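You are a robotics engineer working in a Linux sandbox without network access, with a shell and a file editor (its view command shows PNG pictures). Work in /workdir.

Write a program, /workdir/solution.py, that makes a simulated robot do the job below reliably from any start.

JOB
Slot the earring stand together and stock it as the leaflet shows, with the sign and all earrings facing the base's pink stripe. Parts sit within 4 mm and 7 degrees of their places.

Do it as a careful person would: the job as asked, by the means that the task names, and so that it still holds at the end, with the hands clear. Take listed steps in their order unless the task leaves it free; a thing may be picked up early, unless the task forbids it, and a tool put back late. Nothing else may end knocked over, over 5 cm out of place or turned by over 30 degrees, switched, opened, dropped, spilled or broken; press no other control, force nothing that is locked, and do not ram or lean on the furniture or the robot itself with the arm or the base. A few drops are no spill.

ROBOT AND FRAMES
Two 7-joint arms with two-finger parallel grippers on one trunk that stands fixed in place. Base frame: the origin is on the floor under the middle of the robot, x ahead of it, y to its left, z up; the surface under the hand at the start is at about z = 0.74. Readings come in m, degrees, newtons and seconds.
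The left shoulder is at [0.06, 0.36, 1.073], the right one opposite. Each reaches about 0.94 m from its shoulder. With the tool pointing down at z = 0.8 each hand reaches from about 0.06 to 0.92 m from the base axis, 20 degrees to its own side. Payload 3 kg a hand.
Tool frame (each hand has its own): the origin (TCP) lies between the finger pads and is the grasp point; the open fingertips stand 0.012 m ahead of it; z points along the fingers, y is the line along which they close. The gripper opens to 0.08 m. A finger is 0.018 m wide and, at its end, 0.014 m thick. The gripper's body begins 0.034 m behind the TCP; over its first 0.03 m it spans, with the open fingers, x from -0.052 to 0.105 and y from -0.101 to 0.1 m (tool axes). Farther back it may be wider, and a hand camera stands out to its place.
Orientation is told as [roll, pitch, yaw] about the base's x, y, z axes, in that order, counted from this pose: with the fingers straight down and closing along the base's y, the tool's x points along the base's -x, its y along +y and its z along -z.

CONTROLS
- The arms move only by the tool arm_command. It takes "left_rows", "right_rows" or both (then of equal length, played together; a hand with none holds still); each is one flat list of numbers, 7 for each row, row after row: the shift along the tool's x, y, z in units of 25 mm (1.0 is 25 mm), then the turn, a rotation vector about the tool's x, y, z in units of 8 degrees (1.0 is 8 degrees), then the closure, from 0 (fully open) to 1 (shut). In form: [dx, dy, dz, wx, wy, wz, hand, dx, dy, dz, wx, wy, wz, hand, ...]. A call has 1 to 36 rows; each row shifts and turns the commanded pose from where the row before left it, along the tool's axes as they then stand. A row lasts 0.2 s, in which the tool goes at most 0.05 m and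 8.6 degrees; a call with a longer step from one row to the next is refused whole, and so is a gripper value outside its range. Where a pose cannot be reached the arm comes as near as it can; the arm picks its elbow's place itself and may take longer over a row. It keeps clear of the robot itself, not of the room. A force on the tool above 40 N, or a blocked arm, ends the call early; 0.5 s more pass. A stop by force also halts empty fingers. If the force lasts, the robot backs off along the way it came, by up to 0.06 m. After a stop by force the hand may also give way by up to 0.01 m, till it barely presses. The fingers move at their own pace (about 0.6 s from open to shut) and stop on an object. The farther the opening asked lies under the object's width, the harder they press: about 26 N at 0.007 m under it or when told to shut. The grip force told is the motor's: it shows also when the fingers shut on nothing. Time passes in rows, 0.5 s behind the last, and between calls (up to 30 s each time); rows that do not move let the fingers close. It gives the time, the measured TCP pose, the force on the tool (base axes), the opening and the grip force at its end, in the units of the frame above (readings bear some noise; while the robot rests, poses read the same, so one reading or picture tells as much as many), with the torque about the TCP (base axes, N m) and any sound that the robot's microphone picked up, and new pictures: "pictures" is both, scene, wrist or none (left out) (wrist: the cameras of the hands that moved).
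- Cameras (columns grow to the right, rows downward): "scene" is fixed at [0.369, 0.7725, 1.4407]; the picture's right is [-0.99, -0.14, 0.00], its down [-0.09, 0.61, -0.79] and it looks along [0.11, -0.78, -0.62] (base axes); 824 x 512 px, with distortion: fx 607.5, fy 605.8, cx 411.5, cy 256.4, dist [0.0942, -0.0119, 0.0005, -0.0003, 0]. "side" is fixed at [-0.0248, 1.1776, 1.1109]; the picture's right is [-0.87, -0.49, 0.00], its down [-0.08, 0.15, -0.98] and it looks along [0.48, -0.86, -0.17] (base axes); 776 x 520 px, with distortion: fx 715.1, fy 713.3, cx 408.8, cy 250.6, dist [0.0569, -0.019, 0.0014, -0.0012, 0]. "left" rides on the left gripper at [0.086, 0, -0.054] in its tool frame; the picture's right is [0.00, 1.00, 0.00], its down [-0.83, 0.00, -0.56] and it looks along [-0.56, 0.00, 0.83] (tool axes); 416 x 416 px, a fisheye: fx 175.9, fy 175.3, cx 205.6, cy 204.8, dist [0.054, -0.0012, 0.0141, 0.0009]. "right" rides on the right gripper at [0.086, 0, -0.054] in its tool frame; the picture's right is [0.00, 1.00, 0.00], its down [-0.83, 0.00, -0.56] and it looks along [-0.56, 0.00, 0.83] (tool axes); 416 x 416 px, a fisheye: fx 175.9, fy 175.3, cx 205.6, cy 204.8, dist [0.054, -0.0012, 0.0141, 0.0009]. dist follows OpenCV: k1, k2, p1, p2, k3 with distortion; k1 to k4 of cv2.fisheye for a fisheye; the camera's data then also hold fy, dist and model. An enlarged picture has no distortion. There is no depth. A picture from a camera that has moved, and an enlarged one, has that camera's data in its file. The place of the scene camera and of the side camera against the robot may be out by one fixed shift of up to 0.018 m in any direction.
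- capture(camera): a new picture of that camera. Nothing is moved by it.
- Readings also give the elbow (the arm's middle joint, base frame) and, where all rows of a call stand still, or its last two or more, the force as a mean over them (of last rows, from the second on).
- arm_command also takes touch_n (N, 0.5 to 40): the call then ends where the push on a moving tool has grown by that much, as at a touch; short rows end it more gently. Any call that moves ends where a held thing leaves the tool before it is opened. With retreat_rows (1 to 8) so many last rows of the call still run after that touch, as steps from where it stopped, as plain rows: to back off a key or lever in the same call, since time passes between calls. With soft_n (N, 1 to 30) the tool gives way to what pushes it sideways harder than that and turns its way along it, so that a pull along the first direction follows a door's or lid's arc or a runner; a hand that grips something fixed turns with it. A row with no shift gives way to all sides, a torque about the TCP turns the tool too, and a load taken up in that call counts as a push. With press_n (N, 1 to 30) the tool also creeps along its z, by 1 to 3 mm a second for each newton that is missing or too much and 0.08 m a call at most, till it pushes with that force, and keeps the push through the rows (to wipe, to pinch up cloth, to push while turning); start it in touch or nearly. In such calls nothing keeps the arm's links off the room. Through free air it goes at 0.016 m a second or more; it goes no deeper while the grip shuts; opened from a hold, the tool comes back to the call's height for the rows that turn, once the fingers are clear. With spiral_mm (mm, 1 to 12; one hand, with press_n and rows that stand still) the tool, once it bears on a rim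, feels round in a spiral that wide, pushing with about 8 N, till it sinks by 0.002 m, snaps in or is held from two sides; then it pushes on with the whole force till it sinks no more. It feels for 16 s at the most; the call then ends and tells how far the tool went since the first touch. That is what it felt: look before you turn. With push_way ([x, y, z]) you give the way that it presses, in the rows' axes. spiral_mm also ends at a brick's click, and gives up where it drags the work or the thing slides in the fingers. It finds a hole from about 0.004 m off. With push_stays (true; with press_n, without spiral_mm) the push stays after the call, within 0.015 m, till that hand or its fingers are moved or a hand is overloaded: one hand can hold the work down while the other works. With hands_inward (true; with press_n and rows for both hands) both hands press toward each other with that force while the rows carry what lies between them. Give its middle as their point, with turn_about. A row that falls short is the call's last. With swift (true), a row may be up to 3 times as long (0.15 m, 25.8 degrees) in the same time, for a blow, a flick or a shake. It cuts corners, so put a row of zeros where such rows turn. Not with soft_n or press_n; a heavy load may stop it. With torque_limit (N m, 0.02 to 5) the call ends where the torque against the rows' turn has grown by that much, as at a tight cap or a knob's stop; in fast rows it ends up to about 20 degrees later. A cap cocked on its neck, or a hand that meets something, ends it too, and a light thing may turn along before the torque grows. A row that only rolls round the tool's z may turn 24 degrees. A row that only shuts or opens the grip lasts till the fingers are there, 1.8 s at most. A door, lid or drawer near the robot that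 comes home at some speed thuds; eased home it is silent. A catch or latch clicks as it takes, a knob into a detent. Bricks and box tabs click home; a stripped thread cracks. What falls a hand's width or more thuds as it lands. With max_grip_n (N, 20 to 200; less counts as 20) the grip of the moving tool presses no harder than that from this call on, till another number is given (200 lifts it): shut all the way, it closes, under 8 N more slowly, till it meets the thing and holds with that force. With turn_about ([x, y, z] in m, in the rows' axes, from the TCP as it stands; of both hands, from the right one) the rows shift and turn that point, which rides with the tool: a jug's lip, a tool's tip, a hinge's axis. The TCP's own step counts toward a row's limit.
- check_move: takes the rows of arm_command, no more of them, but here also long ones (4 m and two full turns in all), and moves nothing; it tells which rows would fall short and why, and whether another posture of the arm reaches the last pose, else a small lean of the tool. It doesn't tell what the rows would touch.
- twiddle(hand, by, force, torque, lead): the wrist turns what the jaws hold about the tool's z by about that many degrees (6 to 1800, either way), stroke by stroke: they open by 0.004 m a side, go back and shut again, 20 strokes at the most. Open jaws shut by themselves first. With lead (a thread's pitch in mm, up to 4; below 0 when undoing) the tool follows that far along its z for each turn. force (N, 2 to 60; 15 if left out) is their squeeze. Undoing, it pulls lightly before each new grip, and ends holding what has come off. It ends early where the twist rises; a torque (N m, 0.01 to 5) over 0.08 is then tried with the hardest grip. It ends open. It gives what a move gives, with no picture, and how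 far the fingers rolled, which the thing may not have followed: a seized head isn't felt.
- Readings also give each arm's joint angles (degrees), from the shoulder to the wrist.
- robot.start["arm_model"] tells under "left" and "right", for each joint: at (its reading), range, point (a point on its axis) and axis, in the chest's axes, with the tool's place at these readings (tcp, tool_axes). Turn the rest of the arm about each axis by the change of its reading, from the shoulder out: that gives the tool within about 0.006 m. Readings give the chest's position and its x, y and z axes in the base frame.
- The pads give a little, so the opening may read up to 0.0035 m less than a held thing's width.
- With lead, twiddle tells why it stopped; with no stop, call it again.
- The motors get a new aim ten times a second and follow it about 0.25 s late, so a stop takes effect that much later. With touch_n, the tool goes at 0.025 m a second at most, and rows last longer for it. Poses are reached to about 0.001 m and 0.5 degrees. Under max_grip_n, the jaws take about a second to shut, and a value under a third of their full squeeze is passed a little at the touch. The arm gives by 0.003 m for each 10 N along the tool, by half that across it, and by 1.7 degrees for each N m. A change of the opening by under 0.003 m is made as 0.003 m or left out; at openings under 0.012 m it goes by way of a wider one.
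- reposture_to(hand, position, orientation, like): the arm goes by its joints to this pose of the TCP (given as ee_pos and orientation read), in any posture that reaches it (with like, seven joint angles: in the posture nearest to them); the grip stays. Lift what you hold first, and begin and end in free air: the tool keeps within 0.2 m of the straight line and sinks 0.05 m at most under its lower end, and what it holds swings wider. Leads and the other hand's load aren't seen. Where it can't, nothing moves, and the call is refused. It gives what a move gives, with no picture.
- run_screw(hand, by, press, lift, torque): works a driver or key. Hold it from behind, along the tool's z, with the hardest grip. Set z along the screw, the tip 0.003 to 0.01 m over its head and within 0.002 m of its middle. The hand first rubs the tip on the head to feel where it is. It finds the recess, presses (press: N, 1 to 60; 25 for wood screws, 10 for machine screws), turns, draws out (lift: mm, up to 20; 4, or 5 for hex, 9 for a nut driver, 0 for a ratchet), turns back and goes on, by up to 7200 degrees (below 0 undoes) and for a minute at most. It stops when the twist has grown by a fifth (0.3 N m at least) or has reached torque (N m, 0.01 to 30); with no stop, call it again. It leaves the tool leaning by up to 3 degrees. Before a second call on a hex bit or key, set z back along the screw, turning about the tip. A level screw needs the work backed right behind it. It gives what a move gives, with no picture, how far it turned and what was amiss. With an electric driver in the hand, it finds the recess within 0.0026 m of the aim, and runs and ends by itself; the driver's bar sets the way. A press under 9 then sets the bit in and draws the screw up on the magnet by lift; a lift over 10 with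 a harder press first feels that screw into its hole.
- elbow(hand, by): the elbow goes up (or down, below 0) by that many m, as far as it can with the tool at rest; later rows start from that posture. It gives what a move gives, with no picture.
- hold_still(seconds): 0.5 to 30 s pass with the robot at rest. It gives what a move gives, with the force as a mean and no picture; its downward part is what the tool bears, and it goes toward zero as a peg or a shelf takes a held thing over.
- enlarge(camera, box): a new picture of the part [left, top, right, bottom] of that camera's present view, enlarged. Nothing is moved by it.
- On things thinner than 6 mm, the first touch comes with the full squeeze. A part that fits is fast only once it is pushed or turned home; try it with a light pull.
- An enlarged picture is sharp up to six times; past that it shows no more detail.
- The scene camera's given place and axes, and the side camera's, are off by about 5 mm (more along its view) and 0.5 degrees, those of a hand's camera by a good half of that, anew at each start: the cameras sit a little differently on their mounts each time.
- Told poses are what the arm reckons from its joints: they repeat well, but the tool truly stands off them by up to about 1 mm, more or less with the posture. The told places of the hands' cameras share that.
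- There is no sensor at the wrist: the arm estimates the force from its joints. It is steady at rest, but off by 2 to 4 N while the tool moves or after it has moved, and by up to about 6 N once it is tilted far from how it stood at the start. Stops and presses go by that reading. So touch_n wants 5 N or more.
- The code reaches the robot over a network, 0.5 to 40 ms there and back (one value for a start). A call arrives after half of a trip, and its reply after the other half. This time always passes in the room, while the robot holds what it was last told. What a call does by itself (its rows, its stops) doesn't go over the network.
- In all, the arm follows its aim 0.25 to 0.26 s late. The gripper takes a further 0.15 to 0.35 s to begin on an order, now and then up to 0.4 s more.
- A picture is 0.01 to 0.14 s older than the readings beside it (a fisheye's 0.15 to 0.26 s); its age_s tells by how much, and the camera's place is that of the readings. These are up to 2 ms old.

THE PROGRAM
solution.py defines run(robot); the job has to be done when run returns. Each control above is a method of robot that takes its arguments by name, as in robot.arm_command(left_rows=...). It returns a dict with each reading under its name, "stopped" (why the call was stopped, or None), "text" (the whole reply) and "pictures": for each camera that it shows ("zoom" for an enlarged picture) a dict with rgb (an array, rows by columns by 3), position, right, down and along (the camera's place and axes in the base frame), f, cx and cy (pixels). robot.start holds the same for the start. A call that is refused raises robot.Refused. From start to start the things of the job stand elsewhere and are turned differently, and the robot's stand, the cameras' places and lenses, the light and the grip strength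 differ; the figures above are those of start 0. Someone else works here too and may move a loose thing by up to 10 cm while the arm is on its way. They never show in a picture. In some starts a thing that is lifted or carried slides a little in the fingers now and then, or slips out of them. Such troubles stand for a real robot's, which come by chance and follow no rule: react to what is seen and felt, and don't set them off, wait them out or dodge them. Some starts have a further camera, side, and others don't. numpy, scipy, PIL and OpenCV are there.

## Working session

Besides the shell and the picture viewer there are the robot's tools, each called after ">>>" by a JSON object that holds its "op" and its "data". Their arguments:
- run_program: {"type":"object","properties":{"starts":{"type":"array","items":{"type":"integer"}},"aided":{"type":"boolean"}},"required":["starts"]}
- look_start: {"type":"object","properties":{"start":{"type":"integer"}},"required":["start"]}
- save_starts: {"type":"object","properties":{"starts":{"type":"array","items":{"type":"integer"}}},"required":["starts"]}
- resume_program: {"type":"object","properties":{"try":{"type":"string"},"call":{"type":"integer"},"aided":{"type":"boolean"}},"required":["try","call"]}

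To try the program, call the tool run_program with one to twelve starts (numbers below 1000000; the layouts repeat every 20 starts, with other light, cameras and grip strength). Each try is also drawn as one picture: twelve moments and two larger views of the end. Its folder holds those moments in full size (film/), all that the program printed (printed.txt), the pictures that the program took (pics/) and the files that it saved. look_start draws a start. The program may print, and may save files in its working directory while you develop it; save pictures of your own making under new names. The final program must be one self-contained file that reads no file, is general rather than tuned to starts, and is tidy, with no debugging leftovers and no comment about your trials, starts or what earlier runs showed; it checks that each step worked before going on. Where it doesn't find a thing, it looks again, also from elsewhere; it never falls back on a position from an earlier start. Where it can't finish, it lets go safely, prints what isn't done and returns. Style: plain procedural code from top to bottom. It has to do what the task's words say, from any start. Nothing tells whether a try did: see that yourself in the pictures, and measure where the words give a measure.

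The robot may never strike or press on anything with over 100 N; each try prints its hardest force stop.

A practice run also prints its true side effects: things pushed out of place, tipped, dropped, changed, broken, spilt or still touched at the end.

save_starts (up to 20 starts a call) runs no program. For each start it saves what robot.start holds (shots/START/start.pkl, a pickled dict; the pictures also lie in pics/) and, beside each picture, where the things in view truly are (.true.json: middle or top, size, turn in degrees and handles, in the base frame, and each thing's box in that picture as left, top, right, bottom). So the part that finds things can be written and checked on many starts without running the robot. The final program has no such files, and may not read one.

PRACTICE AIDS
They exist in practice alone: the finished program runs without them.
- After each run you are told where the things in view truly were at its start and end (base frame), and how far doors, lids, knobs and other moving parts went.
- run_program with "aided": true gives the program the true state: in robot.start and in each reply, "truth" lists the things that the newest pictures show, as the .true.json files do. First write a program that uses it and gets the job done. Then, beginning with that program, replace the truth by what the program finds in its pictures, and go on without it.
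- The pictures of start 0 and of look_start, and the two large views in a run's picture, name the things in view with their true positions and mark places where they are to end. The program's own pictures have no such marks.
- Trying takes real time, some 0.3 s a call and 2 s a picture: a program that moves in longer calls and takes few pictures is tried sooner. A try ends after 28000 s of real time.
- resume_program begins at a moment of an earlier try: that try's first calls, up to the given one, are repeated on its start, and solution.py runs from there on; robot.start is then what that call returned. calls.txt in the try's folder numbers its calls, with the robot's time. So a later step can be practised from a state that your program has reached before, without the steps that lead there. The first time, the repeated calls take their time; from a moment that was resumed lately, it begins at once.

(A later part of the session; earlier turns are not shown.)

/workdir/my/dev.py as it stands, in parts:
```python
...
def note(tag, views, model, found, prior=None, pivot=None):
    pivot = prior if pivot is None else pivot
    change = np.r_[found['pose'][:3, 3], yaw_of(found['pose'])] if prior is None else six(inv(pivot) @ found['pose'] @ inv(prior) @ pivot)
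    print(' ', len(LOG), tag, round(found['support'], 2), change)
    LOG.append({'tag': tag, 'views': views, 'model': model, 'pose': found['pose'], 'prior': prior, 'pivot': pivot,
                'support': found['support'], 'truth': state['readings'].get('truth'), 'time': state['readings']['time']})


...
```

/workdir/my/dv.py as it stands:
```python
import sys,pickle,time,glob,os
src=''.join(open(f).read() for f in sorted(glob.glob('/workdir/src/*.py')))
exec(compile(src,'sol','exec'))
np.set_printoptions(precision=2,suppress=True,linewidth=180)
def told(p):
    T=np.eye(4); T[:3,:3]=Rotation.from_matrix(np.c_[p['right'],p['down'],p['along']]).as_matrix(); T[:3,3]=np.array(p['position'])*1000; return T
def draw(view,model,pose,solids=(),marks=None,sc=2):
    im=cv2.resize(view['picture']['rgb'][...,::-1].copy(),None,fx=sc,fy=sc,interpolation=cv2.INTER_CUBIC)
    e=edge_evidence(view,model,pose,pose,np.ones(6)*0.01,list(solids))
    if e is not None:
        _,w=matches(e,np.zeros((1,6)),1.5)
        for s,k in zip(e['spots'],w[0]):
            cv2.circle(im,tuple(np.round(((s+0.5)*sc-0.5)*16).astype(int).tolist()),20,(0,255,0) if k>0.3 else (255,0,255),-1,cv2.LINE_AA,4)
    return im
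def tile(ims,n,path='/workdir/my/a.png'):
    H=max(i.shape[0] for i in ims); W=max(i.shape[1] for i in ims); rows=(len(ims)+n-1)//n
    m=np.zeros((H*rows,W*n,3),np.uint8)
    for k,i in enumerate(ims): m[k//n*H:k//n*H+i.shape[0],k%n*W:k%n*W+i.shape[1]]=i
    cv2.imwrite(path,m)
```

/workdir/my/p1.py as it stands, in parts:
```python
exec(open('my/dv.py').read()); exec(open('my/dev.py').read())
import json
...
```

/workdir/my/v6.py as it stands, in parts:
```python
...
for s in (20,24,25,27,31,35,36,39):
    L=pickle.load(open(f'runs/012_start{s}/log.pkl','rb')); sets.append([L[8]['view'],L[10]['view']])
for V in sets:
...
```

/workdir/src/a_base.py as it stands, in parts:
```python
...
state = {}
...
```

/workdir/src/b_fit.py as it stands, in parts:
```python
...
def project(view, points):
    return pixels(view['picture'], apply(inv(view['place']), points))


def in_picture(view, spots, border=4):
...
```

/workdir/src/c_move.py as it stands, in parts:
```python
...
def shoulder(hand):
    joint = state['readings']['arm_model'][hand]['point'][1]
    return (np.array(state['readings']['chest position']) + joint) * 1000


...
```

>>> {"op": "run_program", "data": {"starts": [22,33,25,39], "aided": true}}

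```text
start 22: the program ran to its end; ended at 372 s after 269 calls; force stops 0; side effects: none; picture: runs/014_start22/film.png
truly, at the start (base frame, m): stand base middle [0.402, -0.028, 0.75], turned -75.0 degrees; stepped side middle [0.464, -0.391, 0.839], turned -81.0 degrees; stepped side middle [0.473, -0.441, 0.839], turned -81.0 degrees; teal display card middle [0.38, -0.241, 0.777], turned -81.0 degrees; purple display card middle [0.39, -0.295, 0.777], turned -81.0 degrees; yellow display card middle [0.399, -0.35, 0.777], turned -81.0 degrees; yellow display card middle [0.43, -0.233, 0.777], turned -81.0 degrees; teal display card middle [0.439, -0.287, 0.777], turned -81.0 degrees; purple display card middle [0.448, -0.341, 0.777], turned -81.0 degrees; purple display card middle [0.479, -0.225, 0.777], turned -81.0 degrees; yellow display card middle [0.488, -0.279, 0.777], turned -81.0 degrees; teal display card middle [0.497, -0.333, 0.777], turned -81.0 degrees; card rail middle [0.353, 0.261, 0.761], turned -82.0 degrees; card rail middle [0.407, 0.269, 0.761], turned -82.0 degrees; card rail middle [0.464, 0.251, 0.761], turned 99.0 degrees; header sign middle [0.516, 0.284, 0.77], turned -82.0 degrees
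truly, at the end (base frame, m): stand base middle [0.402, -0.028, 0.75], turned -75.0 degrees; stepped side middle [0.388, 0.057, 0.841], turned -75.0 degrees; stepped side middle [0.433, -0.107, 0.841], turned -75.0 degrees; teal display card middle [0.381, -0.241, 0.777], turned -81.0 degrees; purple display card middle [0.412, -0.041, 0.831], turned -25.0 degrees; yellow display card middle [0.399, -0.35, 0.777], turned -81.0 degrees; yellow display card middle [0.43, -0.233, 0.777], turned -81.0 degrees; teal display card middle [0.439, -0.287, 0.777], turned -81.0 degrees; purple display card middle [0.448, -0.341, 0.777], turned -81.0 degrees; purple display card middle [0.479, -0.225, 0.777], turned -81.0 degrees; yellow display card middle [0.488, -0.279, 0.777], turned -81.0 degrees; teal display card middle [0.497, -0.333, 0.777], turned -81.0 degrees; card rail middle [0.441, -0.017, 0.857], turned -75.0 degrees; card rail middle [0.358, -0.04, 0.787], turned -75.0 degrees; card rail middle [0.401, -0.029, 0.822], turned 105.0 degrees; header sign middle [0.472, -0.008, 0.931], turned -75.0 degrees
03 -0.  ]
settled [-0.34 -0.08 32.46 -0.1  -0.08 -0.3 ]
down True [-0.07  0.22  1.97 -0.1  -0.18 -0.2 ] [0.4, 0.3, 3.5] 274.2
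  69 stand 0.88 [ 0.06  0.45  0.07  0.05 -0.01 -0.01]
  70 after 0.78 [-0.31 -0.18 -0.71  0.17 -0.34 -0.23]
SAVE state9 278.1
PLAN right card 0.42 [  0.   0.  64.   0.  -0. 180.] 278.1
  71 take 0.66 [-0.41 -0.94 -0.22 -1.79 -0.01 -0.42]
gap 1.1 [-0.18  0.03  0.31  0.1   0.2   0.16] [-0.6, -0.7, -0.2]
  72 far 0.83 [ 1.03 -0.    0.16  0.   -0.05  0.  ]
  73 own 0.49 0.45 [ 1.82 -1.07  1.09  0.19  0.01  0.64]
  74 own 0.52 0.41 [ 0.78  0.07  0.2   0.4   0.02 -0.28]
SLID?
  75 far 0.85 [-2.03 -0.    1.5   0.   -0.26 -0.  ]
  76 own 0.50 0.41 [-0.83 -0.02 -0.45 -0.03 -0.01  0.03]
  77 own 0.32 0.23 [-0.5   0.12 -0.55  0.04  0.   -0.12]
SLID?
STOP right stopped in row 7 (right hand): the held thing left the tool; the commanded pose is now the measured one [ 416.6   -10.09 1013.15   -1.66   -1.16   69.69] 314.4 time: 314.4
left_ee_pos: [0.3811, 0.3428, 1.131]
left_orientation: [0.4, -50.1, -90.4]
left_contact_force: [-1.6, 1.7, -3.8]
left_torque: [-0.46, -0.1, 0.06]
left_finger_gap: 0.0796
left_gripper_force: 0.1
left_joint angles: [-33.1, -35.2, 7.4, 148.1, 47.1, 95.1, -126.3]
left_elbow: [-0.0309, 0.288,
TROUBLE the hand met something on its way
SAVE trouble78 314.4
  78 recognise 0.78 [402.09 -27.69 759.65 -74.76]
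  79 refine 0.77 [-0.2   0.23 -0.4  -0.08 -0.17  0.01]
  80 far 0.08 [ 1.38 -0.   -3.94  0.   -2.17  0.  ]
  81 far 0.13 [-7.62  0.    5.55  0.    6.06  0.  ]
  82 far 0.16 [ 0.39  0.    5.29  0.   -1.2   0.  ]
TROUBLE the card was not seen in the fingers
SAVE trouble83 331.4
  83 recognise 0.78 [401.91 -27.37 759.59 -74.74]
  84 refine 0.77 [-0.15  0.19 -0.48 -0.1  -0.16  0.01]
  85 far 0.06 [ 3.13  0.    3.4  -0.    0.35  0.  ]
  86 far 0.08 [ 4.17  0.   -0.11 -0.    3.64 -0.  ]
  87 far 0.09 [ 7.35  0.    1.81  0.   -2.04 -0.  ]
TROUBLE the card was not seen in the fingers
SAVE trouble88 349.1
  88 recognise 0.77 [401.96 -27.56 759.48 -74.75]
  89 refine 0.78 [-0.15  0.33 -0.59 -0.11 -0.17  0.01]
  90 far 0.07 [ 1.52 -0.    1.02 -0.    0.08  0.  ]
  91 far 0.09 [ 1.61 -0.   12.17 -0.   -4.46  0.  ]
  92 far 0.15 [ 0.52 -0.    5.33 -0.    2.45  0.  ]
TROUBLE the card was not seen in the fingers
SAVE trouble93 365.4
Stopped, because the card was not seen in the fingers. Not done: a purple card, a purple card, a purple card, a teal card, a teal card, a teal card, a yellow card, a yellow card, a yellow card.
SAVE state 365.4

start 33: the program ran to its end; ended at 286 s after 209 calls; force stops 0; side effects: none; picture: runs/014_start33/film.png
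truly, at the start (base frame, m): stand base middle [0.514, -0.08, 0.75], turned -4.0 degrees; stepped side middle [0.589, -0.437, 0.839], turned -90.0 degrees; stepped side middle [0.589, -0.487, 0.839], turned -90.0 degrees; teal display card middle [0.531, -0.275, 0.777], turned -90.0 degrees; purple display card middle [0.531, -0.33, 0.777], turned -90.0 degrees; yellow display card middle [0.531, -0.385, 0.777], turned -90.0 degrees; yellow display card middle [0.581, -0.275, 0.777], turned -90.0 degrees; teal display card middle [0.581, -0.33, 0.777], turned -90.0 degrees; purple display card middle [0.581, -0.385, 0.777], turned -90.0 degrees; purple display card middle [0.631, -0.275, 0.777], turned -90.0 degrees; yellow display card middle [0.631, -0.33, 0.777], turned -90.0 degrees; teal display card middle [0.631, -0.385, 0.777], turned -90.0 degrees; card rail middle [0.471, 0.154, 0.759], turned 111.0 degrees; card rail middle [0.553, 0.216, 0.761], turned -79.0 degrees; card rail middle [0.627, 0.208, 0.761], turned -74.0 degrees; header sign middle [0.662, 0.236, 0.77], turned -79.0 degrees
truly, at the end (base frame, m): stand base middle [0.514, -0.08, 0.75], turned -4.0 degrees; stepped side middle [0.43, -0.065, 0.841], turned -4.0 degrees; stepped side middle [0.599, -0.076, 0.842], turned -3.0 degrees; teal display card middle [0.531, -0.275, 0.777], turned -90.0 degrees; purple display card middle [0.531, -0.33, 0.777], turned -90.0 degrees; yellow display card middle [0.531, -0.385, 0.777], turned -90.0 degrees; yellow display card middle [0.581, -0.275, 0.777], turned -90.0 degrees; teal display card middle [0.581, -0.33, 0.777], turned -90.0 degrees; purple display card middle [0.581, -0.385, 0.777], turned -90.0 degrees; purple display card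 middle [0.631, -0.275, 0.777], turned -90.0 degrees; yellow display card middle [0.631, -0.33, 0.777], turned -90.0 degrees; teal display card middle [0.631, -0.385, 0.777], turned -90.0 degrees; card rail middle [0.471, 0.154, 0.759], turned 111.0 degrees; card rail middle [0.554, 0.216, 0.761], turned -79.0 degrees; card rail middle [0.627, 0.208, 0.761], turned -74.0 degrees; header sign middle [0.662, 0.236, 0.77], turned -79.0 degrees
 rail? 1.00 0.79 [627.51 208.72 768.58 -73.73]
  73 rail? 1.00 0.79 [555.83 222.43 765.89 -76.38]
  74 rail? 1.00 0.79 [627.48 208.64 768.65 -73.68]
  75 rail? 1.00 0.74 [631.26 208.36 765.64 -74.48]
  76 rail? 0.30 0.9 [555.14 216.38 753.02 -81.08]
  77 rail? 0.31 0.51 [616.78 203.5  767.26 -71.78]
  78 rail? 0.32 0.41 [539.26 214.36 770.33 -79.36]
  79 far 0.2 [-0.87  0.    8.72 -0.    1.72 -0.  ]
  80 far 0.22 [-9.92 -0.    9.07  0.    0.9  -0.  ]
  81 far 0.23 [-9.58  0.   10.95 -0.   -1.31 -0.  ]
TROUBLE the rail was not seen in the fingers
SAVE trouble82 244.7
  82 recognise 0.81 [514.33 -79.61 759.43  -3.63]
  83 refine 0.82 [ 0.21  0.04 -0.56 -0.06 -0.08  0.01]
  84 rail? 0.99 0.97 [556.55 217.99 766.37 -79.75]
  85 rail? 0.98 0.9 [469.11 154.75 764.29 -66.97]
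  86 rail? 0.98 0.9 [469.28 154.52 763.69 -67.26]
  87 rail? 0.99 0.87 [555.9  217.7  766.74 -77.97]
  88 rail? 1.00 0.81 [627.84 208.6  768.38 -73.68]
  89 rail? 1.00 0.78 [627.79 208.53 768.42 -73.63]
  90 rail? 1.00 0.74 [631.43 212.56 764.63 -72.44]
  91 rail? 0.31 0.85 [555.06 213.74 754.42 -82.25]
  92 rail? 0.31 0.49 [617.88 207.96 765.81 -70.31]
  93 rail? 0.33 0.46 [541.56 215.13 769.27 -79.42]
  94 far 0.15 [ 5.18 -0.   -4.5   0.   -0.4  -0.  ]
  95 far 0.2 [ 0.27 -0.   11.66  0.   -1.01  0.  ]
  96 far 0.24 [-8.6  -0.   11.38  0.   -0.68  0.  ]
TROUBLE the rail was not seen in the fingers
SAVE trouble97 262.0
  97 recognise 0.82 [513.98 -79.54 759.69  -3.62]
  98 refine 0.82 [ 0.19  0.27 -0.22  0.02 -0.08  0.02]
  99 rail? 1.00 0.99 [555.43 217.75 767.43 -79.43]
  100 rail? 0.98 0.92 [468.37 154.63 765.29 -67.06]
  101 rail? 0.98 0.92 [468.29 154.61 764.79 -67.07]
  102 rail? 1.00 0.84 [627.15 208.48 768.93 -73.62]
  103 rail? 1.00 0.82 [554.02 217.28 768.69 -77.6 ]
  104 rail? 1.00 0.81 [627.26 208.6  768.9  -73.76]
  105 rail? 1.00 0.8 [627.25 208.55 768.88 -73.69]
  106 rail? 1.00 0.72 [630.75 207.94 766.24 -74.01]
  107 rail? 0.31 0.8 [553.32 213.48 755.71 -81.61]
  108 rail? 0.33 0.41 [538.17 214.16 771.52 -79.81]
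  109 far 0.16 [ 5.47  0.    8.66  0.    1.61 -0.  ]
  110 far 0.24 [-9.06  0.   10.02 -0.    0.31  0.  ]
  111 far 0.24 [-9.06  0.   10.04  0.    0.29 -0.  ]
TROUBLE the rail was not seen in the fingers
SAVE trouble112 278.8
Stopped, because the rail was not seen in the fingers. Not done: a rail, a rail, a rail, the sign, a purple card, a purple card, a purple card, a teal card, a teal card, a teal card, a yellow card, a yellow card, a yellow card.
SAVE state 278.8

start 25: the program ran to its end; ended at 685 s after 520 calls; force stops 0; side effects: none; picture: runs/014_start25/film.png
truly, at the start (base frame, m): stand base middle [0.632, -0.039, 0.75], turned -88.0 degrees; stepped side middle [0.631, -0.387, 0.839], turned -91.0 degrees; stepped side middle [0.63, -0.437, 0.839], turned -91.0 degrees; teal display card middle [0.576, -0.224, 0.777], turned -91.0 degrees; purple display card middle [0.575, -0.279, 0.777], turned -91.0 degrees; yellow display card middle [0.574, -0.334, 0.777], turned -91.0 degrees; yellow display card middle [0.626, -0.225, 0.777], turned -91.0 degrees; teal display card middle [0.625, -0.28, 0.777], turned -91.0 degrees; purple display card middle [0.624, -0.335, 0.777], turned -91.0 degrees; purple display card middle [0.676, -0.226, 0.777], turned -91.0 degrees; yellow display card middle [0.675, -0.281, 0.777], turned -91.0 degrees; teal display card middle [0.674, -0.336, 0.777], turned -91.0 degrees; card rail middle [0.511, 0.262, 0.761], turned 55.0 degrees; card rail middle [0.585, 0.24, 0.761], turned -105.0 degrees; card rail middle [0.651, 0.243, 0.761], turned -98.0 degrees; header sign middle [0.691, 0.212, 0.77], turned -105.0 degrees
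truly, at the end (base frame, m): stand base middle [0.632, -0.039, 0.75], turned -88.0 degrees; stepped side middle [0.639, 0.047, 0.841], turned -88.0 degrees; stepped side middle [0.643, -0.123, 0.841], turned -88.0 degrees; teal display card middle [0.628, -0.039, 0.849], turned -88.0 degrees; purple display card middle [0.673, -0.037, 0.884], turned -88.0 degrees; yellow display card middle [0.584, -0.04, 0.814], turned -89.0 degrees; yellow display card middle [0.587, 0.012, 0.814], turned -89.0 degrees; teal display card middle [0.627, 0.013, 0.849], turned -88.0 degrees; purple display card middle [0.672, 0.014, 0.884], turned -88.0 degrees; purple display card middle [0.674, -0.09, 0.884], turned -88.0 degrees; yellow display card middle [0.587, -0.093, 0.814], turned -89.0 degrees; teal display card middle [0.63, -0.091, 0.849], turned -88.0 degrees; card rail middle [0.586, -0.04, 0.787], turned 91.0 degrees; card rail middle [0.63, -0.039, 0.822], turned -88.0 degrees; card rail middle [0.672, -0.037, 0.857], turned -88.0 degrees; header sign middle [0.704, -0.036, 0.931], turned -88.0 degrees
.  -0. 180.] 570.0
  154 take 0.86 [-0.73  0.07 -0.56 -1.73 -0.02  0.04]
gap 1.0 [ 0.21 -0.41 -0.21 -0.1  -0.2  -0.22] [0.7, 0.5, 1.6]
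  155 far 0.91 [ 0.94 -0.   -1.21 -0.   -0.26  0.  ]
  156 own 0.68 0.7 [-0.19 -0.02  0.51 -0.56  0.06 -0.43]
  157 own 0.71 0.62 [-0.09  0.11  0.41  0.27 -0.   -0.16]
  158 stand 0.85 [-0.22 -0.02 -0.05  0.08  0.09  0.05]
  159 rail 0.9 [ 0.11  0.11  0.03  0.02  0.   -0.11]
lean 10.0 settled [-0.21  0.01 -0.    0.16  0.01 -0.11] [2.2, -0.1, 1.7]
down True 3.7 [-0.13  0.12  0.13  0.06  0.02 -0.01] [0.4, 0.7, 3.9] 593.7
  160 stand 0.77 [-0.77  0.25 -0.26 -0.02 -0.01 -0.04]
  161 after 0.79 [-0.03  0.64 -0.11  0.24  0.23 -0.29]
SAVE state2 599.9
PLAN right card 0.61 [  0.   0.  64.   0.  -0. 180.] 599.9
  162 take 0.86 [-0.94 -0.14 -0.46 -1.65  0.06  0.12]
gap 1.0 [-0.06 -0.18 -0.44 -0.1  -0.2  -0.04] [1.4, -0.9, 2.6]
  163 far 0.94 [ 0.43  0.   -1.18  0.   -0.21  0.  ]
  164 own 0.62 0.85 [-0.09  0.5   0.9  -0.03  0.07 -0.31]
  165 own 0.76 0.84 [ 0.18 -0.32 -1.21 -0.11  0.06  0.08]
SLID?
  166 far 0.9 [ 0.42  0.   -0.42 -0.   -0.11 -0.  ]
  167 own 0.70 0.96 [-0.18  0.04  0.22  0.14 -0.01 -0.09]
  168 own 0.71 0.92 [-0.16 -0.35 -0.95 -0.14  0.04  0.09]
SLID?
  169 far 0.92 [-0.08  0.   -0.42  0.    0.22 -0.  ]
  170 own 0.71 0.93 [ 0.14 -0.02 -0.09  0.01  0.   -0.05]
  171 own 0.78 0.75 [-0.1  -0.34  0.62  0.03 -0.06 -0.03]
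  172 stand 0.84 [0.48 0.07 0.23 0.06 0.02 0.03]
  173 rail 0.89 [ 0.31  0.19  0.04  0.01 -0.   -0.06]
lean 10.0 settled [ 0.25 -0.31  0.05  0.05  0.06 -0.09] [-1.2, 2.7, 1.7]
down True 3.7 [ 0.16  0.16  0.41  0.05  0.06 -0.09] [-0.3, 1.9, 1.0] 643.7
  174 stand 0.76 [-0.13 -0.08 -0.17 -0.   -0.01 -0.03]
  175 after 0.88 [ 0.17  0.44 -0.65 -0.24 -0.15 -0.19]
SAVE state1 649.6
PLAN right card 0.61 [  0.   0.  64.   0.  -0. 180.] 649.6
  176 take 0.85 [-1.05 -0.2  -0.63 -1.81 -0.03  0.07]
gap 1.0 [ 0.1  -0.21  0.06  0.1  -0.1   0.11] [1.0, 0.8, 2.2]
  177 far 0.9 [ 0.07  0.   -0.84  0.   -0.2   0.  ]
  178 own 0.60 0.88 [ 0.35  0.48  0.43 -0.   -0.03 -0.42]
  179 own 0.73 0.58 [ 0.03 -0.35  0.09 -0.25  0.   -0.12]
  180 stand 0.8 [-0.03 -0.47  0.39 -0.05  0.16  0.19]
  181 rail 0.78 [ 0.13  0.12  0.04  0.01 -0.   -0.09]
lean 10.0 settled [-0.22 -0.09  0.02 -0.08  0.08 -0.23] [0.3, 0.7, 2.8]
down True 3.7 [-0.13  0.11 -0.57 -0.08  0.1  -0.13] [3.3, 2.3, 3.5] 670.6
  182 stand 0.74 [-0.23  0.35 -0.31 -0.05  0.02 -0.07]
  183 after 0.8 [ 0.31  0.66 -0.22  0.76  0.05 -0.53]
SAVE state0 676.9
SAVE state 676.9

start 39: the program ran to its end; ended at 259 s after 168 calls; force stops 0; side effects: none; picture: runs/014_start39/film.png
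truly, at the start (base frame, m): stand base middle [0.602, -0.033, 0.75], turned -168.0 degrees; stepped side middle [0.66, -0.39, 0.839], turned -72.0 degrees; stepped side middle [0.676, -0.438, 0.839], turned -72.0 degrees; teal display card middle [0.555, -0.254, 0.777], turned -72.0 degrees; purple display card middle [0.572, -0.306, 0.777], turned -72.0 degrees; yellow display card middle [0.589, -0.359, 0.777], turned -72.0 degrees; yellow display card middle [0.603, -0.239, 0.777], turned -72.0 degrees; teal display card middle [0.62, -0.291, 0.777], turned -72.0 degrees; purple display card middle [0.637, -0.343, 0.777], turned -72.0 degrees; purple display card middle [0.651, -0.223, 0.777], turned -72.0 degrees; yellow display card middle [0.667, -0.276, 0.777], turned -72.0 degrees; teal display card middle [0.684, -0.328, 0.777], turned -72.0 degrees; card rail middle [0.542, 0.253, 0.761], turned -93.0 degrees; card rail middle [0.597, 0.251, 0.761], turned -93.0 degrees; card rail middle [0.671, 0.323, 0.761], turned 90.0 degrees; header sign middle [0.707, 0.246, 0.77], turned -93.0 degrees
truly, at the end (base frame, m): stand base middle [0.602, -0.033, 0.75], turned -168.0 degrees; stepped side middle [0.687, -0.024, 0.841], turned -168.0 degrees; stepped side middle [0.521, -0.058, 0.841], turned -168.0 degrees; teal display card middle [0.555, -0.254, 0.777], turned -72.0 degrees; purple display card middle [0.572, -0.306, 0.777], turned -72.0 degrees; yellow display card middle [0.589, -0.359, 0.777], turned -72.0 degrees; yellow display card middle [0.603, -0.239, 0.777], turned -72.0 degrees; teal display card middle [0.62, -0.291, 0.777], turned -72.0 degrees; purple display card middle [0.637, -0.343, 0.777], turned -72.0 degrees; purple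 display card middle [0.651, -0.223, 0.777], turned -72.0 degrees; yellow display card middle [0.667, -0.276, 0.777], turned -72.0 degrees; teal display card middle [0.684, -0.328, 0.777], turned -72.0 degrees; card rail middle [0.542, 0.253, 0.761], turned -93.0 degrees; card rail middle [0.597, 0.251, 0.761], turned -93.0 degrees; card rail middle [0.671, 0.323, 0.761], turned 90.0 degrees; header sign middle [0.707, 0.246, 0.77], turned -93.0 degrees

  63 rail? 1.00 0.82 [596.56 250.14 769.04 -92.73]
  64 rail? 0.98 0.79 [670.11 321.83 768.63 -89.61]
  65 rail? 1.00 0.78 [545.61 252.48 763.98 -95.15]
  66 rail? 0.99 0.7 [541.13 258.92 769.41 -89.21]
  67 rail? 1.00 0.67 [595.98 256.08 769.57 -88.6 ]
  68 rail? 0.36 0.74 [573.55 239.11 763.13 -93.96]
  69 rail? 0.45 0.57 [518.27 255.13 763.85 -92.94]
  70 rail? 0.45 0.56 [519.26 241.11 761.77 -94.51]
PLAN left rail 0.62 [ 0.   0.   0.5  0.  -0.   0. ] 232.7
STOP right stopped in row 18 (right hand): the arm was blocked (forearm on something outside); the commanded pose is now the measured one [ 369.72 -331.82 1127.82   31.06  -36.95   75.74] 240.2 time: 240.2
left_ee_pos: [0.2861, 0.2307, 1.0953]
left_orientation: [-0.1, 0.0, -0.2]
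left_contact_force: [-0.1, -0.6, 1.4]
left_torque: [0.12, -0.07, 0.02]
left_finger_gap: 0.0799
left_gripper_force: 0.0
left_joint angles: [-30.5, -80.3, 41.0, 156.8, 40.9, 97.9, -15.6]
left_elbow: [-0.1721, 0.1601,
TROUBLE the hand met something on its way
SAVE trouble71 240.2
  71 recognise 0.83 [ 600.75  -33.17  759.81 -168.52]
  72 refine 0.79 [-0.15 -0.12 -0.16  0.1  -0.04  0.04]
  73 rail? 1.00 0.86 [541.46 252.77 768.74 -92.69]
  74 rail? 0.99 0.86 [596.71 250.06 768.81 -92.72]
  75 rail? 1.00 0.85 [596.64 250.02 768.8  -92.74]
  76 rail? 0.99 0.8 [545.7  252.34 763.85 -95.19]
  77 rail? 0.97 0.81 [670.14 321.79 768.54 -89.66]
  78 rail? 1.00 0.73 [541.09 258.79 769.41 -89.24]
  79 rail? 1.00 0.72 [595.99 255.93 769.61 -88.6 ]
  80 rail? 0.37 0.79 [572.92 249.83 764.09 -95.3 ]
  81 rail? 0.45 0.57 [519.06 254.47 762.64 -92.48]
  82 rail? 0.45 0.57 [518.15 241.21 763.18 -93.9 ]
PLAN left rail 0.62 [ 0.   0.   0.5  0.  -0.   0. ] 245.7
STOP right stopped in row 18 (right hand): the arm was blocked (forearm on something outside); the commanded pose is now the measured one [ 375.62 -338.73 1129.23   34.71  -37.68   79.59] 253.4 time: 253.4
left_ee_pos: [0.286, 0.2307, 1.0953]
left_orientation: [-0.1, 0.0, -0.2]
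left_contact_force: [-0.7, -0.5, 0.2]
left_torque: [-0.08, -0.17, 0.08]
left_finger_gap: 0.0799
left_gripper_force: 0.2
left_joint angles: [-30.5, -80.2, 41.0, 156.8, 40.9, 97.9, -15.6]
left_elbow: [-0.1719, 0.1609,
TROUBLE the hand met something on its way
SAVE trouble83 253.4
Stopped, because the hand met something on its way. Not done: a rail, a rail, a rail, the sign, a purple card, a purple card, a purple card, a teal card, a teal card, a teal card, a yellow card, a yellow card, a yellow card.
SAVE state 253.4
```

```bash
cd /workdir && grep -v "rail?\|^left_\|^right_" runs/014_start33/printed.txt | sed -n 16,75p | cut -c1-190; echo ======; grep -A1 "STOP\|TROUBLE\|again" runs/014_start39/printed.txt | grep -v "^--\|left_ee" | cut -c1-220 | head -20; echo =====;  grep "STOP\|TROUBLE\|again\|MISS\|SLID\|NOT" runs/014_start2[25]/printed.txt | cut -c1-220
```

```text
[-0.22  0.24 -0.35  0.32  0.07  1.1 ]
  13 refine 0.43 [ 3.93  3.44 -1.29  0.04  0.   -0.22]
again: a rail was not found
  24 leaflet 0.97 [ 787.91  192.76  741.13 -107.96]
  25 recognise 0.84 [513.7  -79.92 760.38  -3.73]
  26 recognise 0.71 [ 580.39 -329.77  758.18  -90.02]
  27 recognise 0.8 [661.3  236.2  744.55 -79.45]
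  28 cal 0.9 [-0.13  0.91 -0.31 -0.07  0.12 -0.04]
  29 cal 0.91 [ 0.23 -0.23 -0.33  0.07  0.13  0.06]
  30 cal 0.93 [-0.11  0.59 -0.04 -0.12 -0.03 -0.04]
  31 cal 0.95 [ 0.26  0.02 -0.29  0.1   0.07 -0.  ]
K left [-0.62  0.47 -0.13  0.07  0.17 -0.06 -0.13 -0.17  0.03  0.14] 0.14969652620277968 0.4268404885818506
  32 cal 0.91 [ 0.44 -0.34 -0.06 -0.01  0.04 -0.06]
  33 cal 0.88 [ 0.12  0.14 -0.06 -0.03 -0.02 -0.  ]
  34 cal 0.93 [ 0.16 -0.25 -0.01  0.1   0.06 -0.01]
  35 cal 0.94 [-0.59  0.01 -0.26 -0.15 -0.19 -0.06]
K right [-0.29 -0.18 -0.22 -0.02  0.05 -0.06  0.34 -0.07 -0.    0.13] 0.12172713728126253 0.3884170665449998
  36 refine 0.67 [-0.14  1.65  0.23 -0.19  0.24 -0.14]
[-0.23  0.05 -0.36  0.09  0.21  1.07]
  37 refine 0.77 [-1.26  0.42  0.38  0.19  0.03  0.18]
  48 refine 0.87 [-1.83 -0.84  1.    0.06  0.05  0.04]
PLAN right side 0.56 [  0.  72. 152.   0.  -0.  90.] 141.9
  49 take 0.84 [ 0.78 -1.09 -0.68  0.2  -0.17  0.06]
gap 6.0 [ 0.26  0.14 -0.03 -0.3  -0.2   0.2 ] [0.7, -1.4, 0.3]
  50 far 0.8 [ 0.68  0.   -0.84  0.   -0.07  0.  ]
  51 own 0.81 0.65 [-0.49 -0.12  0.32  0.11 -0.03  0.13]
  52 own 0.85 0.68 [ 0.31 -0.01 -0.06 -0.14 -0.12 -0.15]
  53 stand 0.95 [ 0.4  -0.17 -0.09  0.    0.02  0.04]
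settled [-0.67 -0.83 15.64 -0.41  0.12 -0.1 ]
down True [-1.26 -0.86  0.74 -0.41  0.12 -0.1 ] [0.1, -1.4, 0.2] 174.8
  54 stand 0.94 [ 0.16  0.17 -0.17 -0.    0.01  0.01]
  55 after 0.88 [-0.44 -0.09 -0.38 -0.08 -0.09 -0.08]
SAVE state14 178.6
PLAN right side 0.63 [  0.  72. 152.   0.  -0.  90.] 178.6
  56 take 0.84 [ 0.82 -1.23 -0.85  0.17 -0.13  0.11]
gap 6.0 [ 0.23  0.4  -0.22 -0.   -0.1  -0.25] [0.9, -1.3, 0.6]
  57 far 0.81 [ 0.05 -0.   -1.28 -0.    0.04  0.  ]
  58 own 0.85 0.72 [ 0.04 -0.19  0.13  0.12 -0.1   0.16]
  59 own 0.78 0.56 [ 0.2   0.07 -0.19 -0.05 -0.14 -0.07]
  60 stand 0.89 [-0.39 -0.32  0.09  0.07 -0.04  0.01]
settled [ 0.25  0.13 14.23  0.28 -0.05  0.16]
down True [-0.    0.27  0.28  0.08 -0.05  0.16] [0.6, -0.8, 1.8] 208.6
  61 stand 0.87 [-0.06  0.01  0.05  0.03 -0.02 -0.02]
  62 after 0.79 [ 0.12 -0.05 -0.34 -0.41  0.04  0.13]
SAVE state13 211.9
PLAN left rail 0.59 [ 0.   0.   0.5  0.  -0.   0. ] 211.9
  63 take 0.87 [-0.17  0.01 -0.15  1.24 -0.24 -0.26]
gap 25.5 [ 0.06  0.58  0.46 -0.26 -0.36 -0.15] [1.7, -0.6, 2.4]
STOP left stopped in row 3 (left hand): the held thing left the tool; the commanded pose is now the measured one [553.84 217.13 787.31   0.84  -1.54 -79.39] 224.4 time: 224.4
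  64 far 0.19 [ 0.18  0.    9.77  0.   -0.92 -0.  ]
  65 far 0.22 [-10.73  -0.     9.96   0.    -0.91  -0.  ]
  66 far 0.22 [-10.92  -0.     8.95   0.     0.32  -0.  ]
TROUBLE the rail was not seen in the fingers
SAVE trouble67 228.2
  67 recognise 0.81 [514.18 -79.41 759.61  -3.62]
  68 refine 0.82 [ 0.13  0.13 -0.36 -0.02 -0.06  0.  ]
  79 far 0.2 [-0.87  0.    8.72 -0.    1.72 -0.  ]
  80 far 0.22 [-9.92 -0.    9.07  0.    0.9  -0.  ]
  81 far 0.23 [-9.58  0.   10.95 -0.   -1.31 -0.  ]
TROUBLE the rail was not seen in the fingers
======
STOP right stopped in row 17 (right hand): the arm was blocked (forearm on something outside); the commanded pose is now the measured one [ 364.51 -325.91 1125.46   27.49  -35.57   71.81] 28.5 time: 28.5
again: the hand met something on its way
  4 leaflet 0.8 [ 834.91  214.76  735.62 -104.92]
STOP right stopped in row 18 (right hand): the arm was blocked (forearm on something outside); the commanded pose is now the measured one [ 380.54 -345.2  1130.36   36.99  -38.62   81.6 ] 53.6 time: 53.6
again: the hand met something on its way
  8 leaflet 0.75 [ 833.77  216.11  736.67 -105.06]
STOP right stopped in row 28 (right hand): the arm was blocked (forearm on something outside); the commanded pose is now the measured one [ 402.21 -311.24 1106.68   24.48  -38.29   62.36] 210.7 time: 210.7
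TROUBLE the hand met something on its way
SAVE trouble47 210.7
STOP right stopped in row 17 (right hand): the arm was blocked (forearm on something outside); the commanded pose is now the measured one [ 365.47 -328.14 1124.13   27.68  -35.19   72.14] 227.3 time: 227.3
TROUBLE the hand met something on its way
SAVE trouble59 227.3
STOP right stopped in row 18 (right hand): the arm was blocked (forearm on something outside); the commanded pose is now the measured one [ 369.72 -331.82 1127.82   31.06  -36.95   75.74] 240.2 time: 240.2
TROUBLE the hand met something on its way
SAVE trouble71 240.2
STOP right stopped in row 18 (right hand): the arm was blocked (forearm on something outside); the commanded pose is now the measured one [ 375.62 -338.73 1129.23   34.71  -37.68   79.59] 253.4 time: 253.4
TROUBLE the hand met something on its way
SAVE trouble83 253.4
=====
runs/014_start22/printed.txt:STOP right stopped in row 18 (right hand): the arm was blocked (forearm on something outside); the commanded pose is now the measured one [ 368.95 -330.12 1126.8    29.84  -36.4    74.62] 26.
runs/014_start22/printed.txt:again: the hand met something on its way
runs/014_start22/printed.txt:SLID?
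runs/014_start22/printed.txt:SLID?
runs/014_start22/printed.txt:STOP right stopped in row 7 (right hand): the held thing left the tool; the commanded pose is now the measured one [ 416.6   -10.09 1013.15   -1.66   -1.16   69.69] 314.4 time: 314.4
runs/014_start22/printed.txt:TROUBLE the hand met something on its way
runs/014_start22/printed.txt:TROUBLE the card was not seen in the fingers
runs/014_start22/printed.txt:TROUBLE the card was not seen in the fingers
runs/014_start22/printed.txt:TROUBLE the card was not seen in the fingers
runs/014_start25/printed.txt:STOP right stopped in row 18 (right hand): the arm was blocked (forearm on something outside); the commanded pose is now the measured one [ 368.88 -330.41 1126.74   30.06  -36.92   74.54] 29.
runs/014_start25/printed.txt:again: the hand met something on its way
runs/014_start25/printed.txt:STOP left stopped in row 4 (left hand): the force on the tool changed by as much as was asked; the commanded pose now lies on the row's line, as far along as the tool got [672.19 -37.07 879.5
runs/014_start25/printed.txt:MISS
runs/014_start25/printed.txt:STOP left stopped in row 5 (left hand): the force on the tool changed by as much as was asked; the commanded pose now lies on the row's line, as far along as the tool got [672.38 -36.98 879.2
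runs/014_start25/printed.txt:MISS
runs/014_start25/printed.txt:STOP left stopped in row 4 (left hand): the force on the tool changed by as much as was asked; the commanded pose now lies on the row's line, as far along as the tool got [672.07 -38.44 879.1
runs/014_start25/printed.txt:MISS
runs/014_start25/printed.txt:STOP left stopped in row 5 (left hand): the force on the tool changed by as much as was asked; the commanded pose now lies on the row's line, as far along as the tool got [672.16 -36.97 879.3
runs/014_start25/printed.txt:MISS
runs/014_start25/printed.txt:STOP left stopped in row 5 (left hand): the force on the tool changed by as much as was asked; the commanded pose now lies on the row's line, as far along as the tool got [672.3  -38.7  879.1
runs/014_start25/printed.txt:MISS
runs/014_start25/printed.txt:STOP left stopped in row 5 (left hand): the force on the tool changed by as much as was asked; the commanded pose now lies on the row's line, as far along as the tool got [672.79 -36.77 878.8
runs/014_start25/printed.txt:MISS
runs/014_start25/printed.txt:TROUBLE the rail does not go in
runs/014_start25/printed.txt:SLID?
runs/014_start25/printed.txt:SLID?
runs/014_start25/printed.txt:MISS
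runs/014_start25/printed.txt:SLID?
runs/014_start25/printed.txt:SLID?
```

View /workdir/runs/014_start39/film.png

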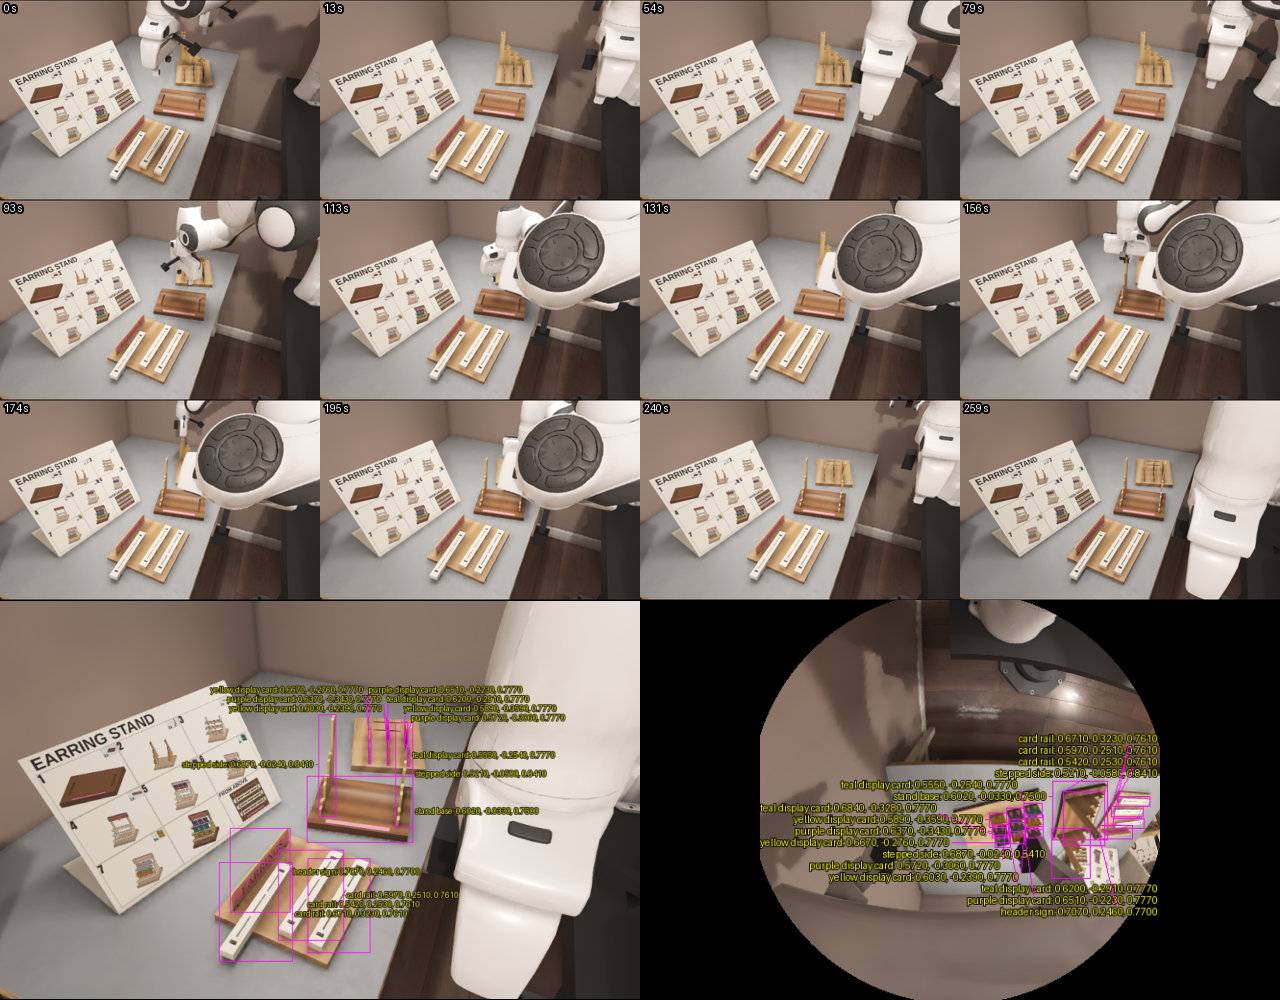

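```bash
cd /workdir && cat > my/v7.py <<'EOF'
exec(open('my/dv.py').read())
for f in sorted(glob.glob('runs/014_start39/trouble*.pkl'))+glob.glob('runs/014_start25/state[03].pkl')+glob.glob('runs/014_start25/state11.pkl')+glob.glob('runs/014_start22/state11.pkl')+glob.glob('runs/008_start0/state3.pkl'):
    r=pickle.load(open(f,'rb'))['readings']
    print(f, r['right_elbow'], r['right_joint angles'], '|', r['left_elbow'], r['left_joint angles'])
print(r['arm_model']['right'])
ims=[]
for s in (22,25,39,20):
    L = pickle.load(open(f'runs/012_start{s}/log.pkl','rb'))
    X,Y=np.meshgrid(np.arange(100,1300,3.),np.arange(700,-1000,-3.))
    P=np.stack([X,Y,0*X+740],-1).reshape(-1,3); out=np.zeros(X.shape+(3,),np.uint8)
    for i in (9,10):
        v=L[i]['view']; sp=project(v,P); ok=in_picture(v,sp).reshape(X.shape)&((Y>0)==(i==9))
        sp=sp.reshape(X.shape+(2,)).astype(np.float32)
        out[ok]=cv2.remap(v['picture']['rgb'],sp[...,0],sp[...,1],cv2.INTER_CUBIC)[ok]
    out=out[...,::-1].copy()
    for y in range(-900,700,100):
        u=int((700-y)/3); cv2.line(out,(0,u),(20,u),(255,255,0),1); cv2.putText(out,str(y),(22,u+4),0,0.4,(0,255,255),1)
    for x in range(200,1300,200):
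        u=int((x-100)/3); cv2.line(out,(u,0),(u,20),(255,255,0),1); cv2.putText(out,str(x),(u,32),0,0.4,(0,255,255),1)
    ims.append(out)
tile(ims,4)
EOF
python my/v7.py
```

```text
runs/014_start39/trouble47.pkl [-0.1069, -0.575, 1.2541] [39.4, -65.8, -46.8, 164.7, -7.8, 45.9, -55.7] | [-0.0589, 0.3419, 1.3771] [-14.3, -35.9, -8.6, 149.6, 41.3, 88.1, -120.1]
runs/014_start39/trouble59.pkl [-0.13, -0.574, 1.2309] [36.5, -70.9, -45.4, 161.6, -5.5, 61.4, -63.8] | [-0.1718, 0.16, 1.1859] [-30.6, -80.6, 41.2, 156.9, 40.9, 97.9, -15.4]
runs/014_start39/trouble71.pkl [-0.1221, -0.5728, 1.2401] [37.1, -68.6, -47.1, 159.3, -1.5, 63.1, -70.9] | [-0.1721, 0.1601, 1.1879] [-30.5, -80.3, 41.0, 156.8, 40.9, 97.9, -15.6]
runs/014_start39/trouble83.pkl [-0.1089, -0.573, 1.2541] [38.4, -65.3, -49.5, 156.0, 2.1, 66.1, -78.2] | [-0.1719, 0.1609, 1.1881] [-30.5, -80.2, 41.0, 156.8, 40.9, 97.9, -15.6]
runs/014_start25/state0.pkl [0.1289, -0.183, 1.3388] [-90.1, -25.4, 124.0, 134.3, 33.8, 24.4, -82.8] | [-0.0949, 0.581, 1.2569] [-139.2, 63.8, 127.2, 153.4, 3.9, 69.1, -84.2]
runs/014_start25/state3.pkl [0.215, -0.331, 1.3591] [-5.2, 15.5, 31.8, 130.6, -43.6, 23.4, -28.2] | [-0.095, 0.581, 1.2559] [-139.1, 64.1, 127.2, 153.5, 3.6, 69.0, -83.9]
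runs/014_start25/state11.pkl [-0.0942, -0.4701, 1.3389] [20.4, -46.3, -37.1, 151.7, 24.7, 75.5, -103.7] | [0.3191, 0.2761, 1.2531] [8.7, 43.8, 32.0, 90.9, -27.1, 53.1, -38.6]
runs/014_start22/state11.pkl [-0.095, -0.4912, 1.3281] [25.0, -48.8, -40.2, 151.9, 21.6, 73.6, -100.1] | [0.237, 0.3151, 1.344] [-7.4, 23.5, 54.7, 132.6, -32.2, 38.0, -3.3]
runs/008_start0/state3.pkl [-0.0949, -0.578, 1.2599] [40.5, -63.2, -52.4, 153.0, 4.6, 69.3, -84.3] | [0.1741, 0.1698, 1.3128] [67.0, 28.7, -21.6, 111.6, 15.5, 42.5, -51.9]
{'at': [-3.95, -17.51, 1.22, 151.3, 0.51, 46.21, -3.12], 'range': [[-164.0, 164.0], [-99.0, 99.0], [-164.0, 164.0], [6.0, 174.0], [-164.0, 164.0], [-33.0, 179.0], [-209.0, 119.0]], 'point': [[0.06, -0.36, 0.0], [0.06, -0.36, 0.0], [-0.0349, -0.3534, 0.3014], [0.0437, -0.3571, 0.3262], [0.3776, -0.3747, 0.12], [0.3776, -0.3747, 0.12], [0.4654, -0.3796, 0.013]], 'axis': [[0.0, 0.0, 1.0], [0.0689, 0.9976, 0.0], [-0.3002, 0.0207, 0.9537], [0.0487, 0.9988, -0.0064], [0.7208, -0.0396, -0.6921], [0.0549, 0.9985, 0.0001], [0.0, 0.0001, -1.0]], 'slides': [False, False, False, False, False, False, False], 'tcp': [0.4654, -0.3795, -0.087], 'tool_axes': [[-1.0, 0.0005, 0.0], [0.0005, 1.0, 0.0001], [0.0, 0.0001, -1.0]]}
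```

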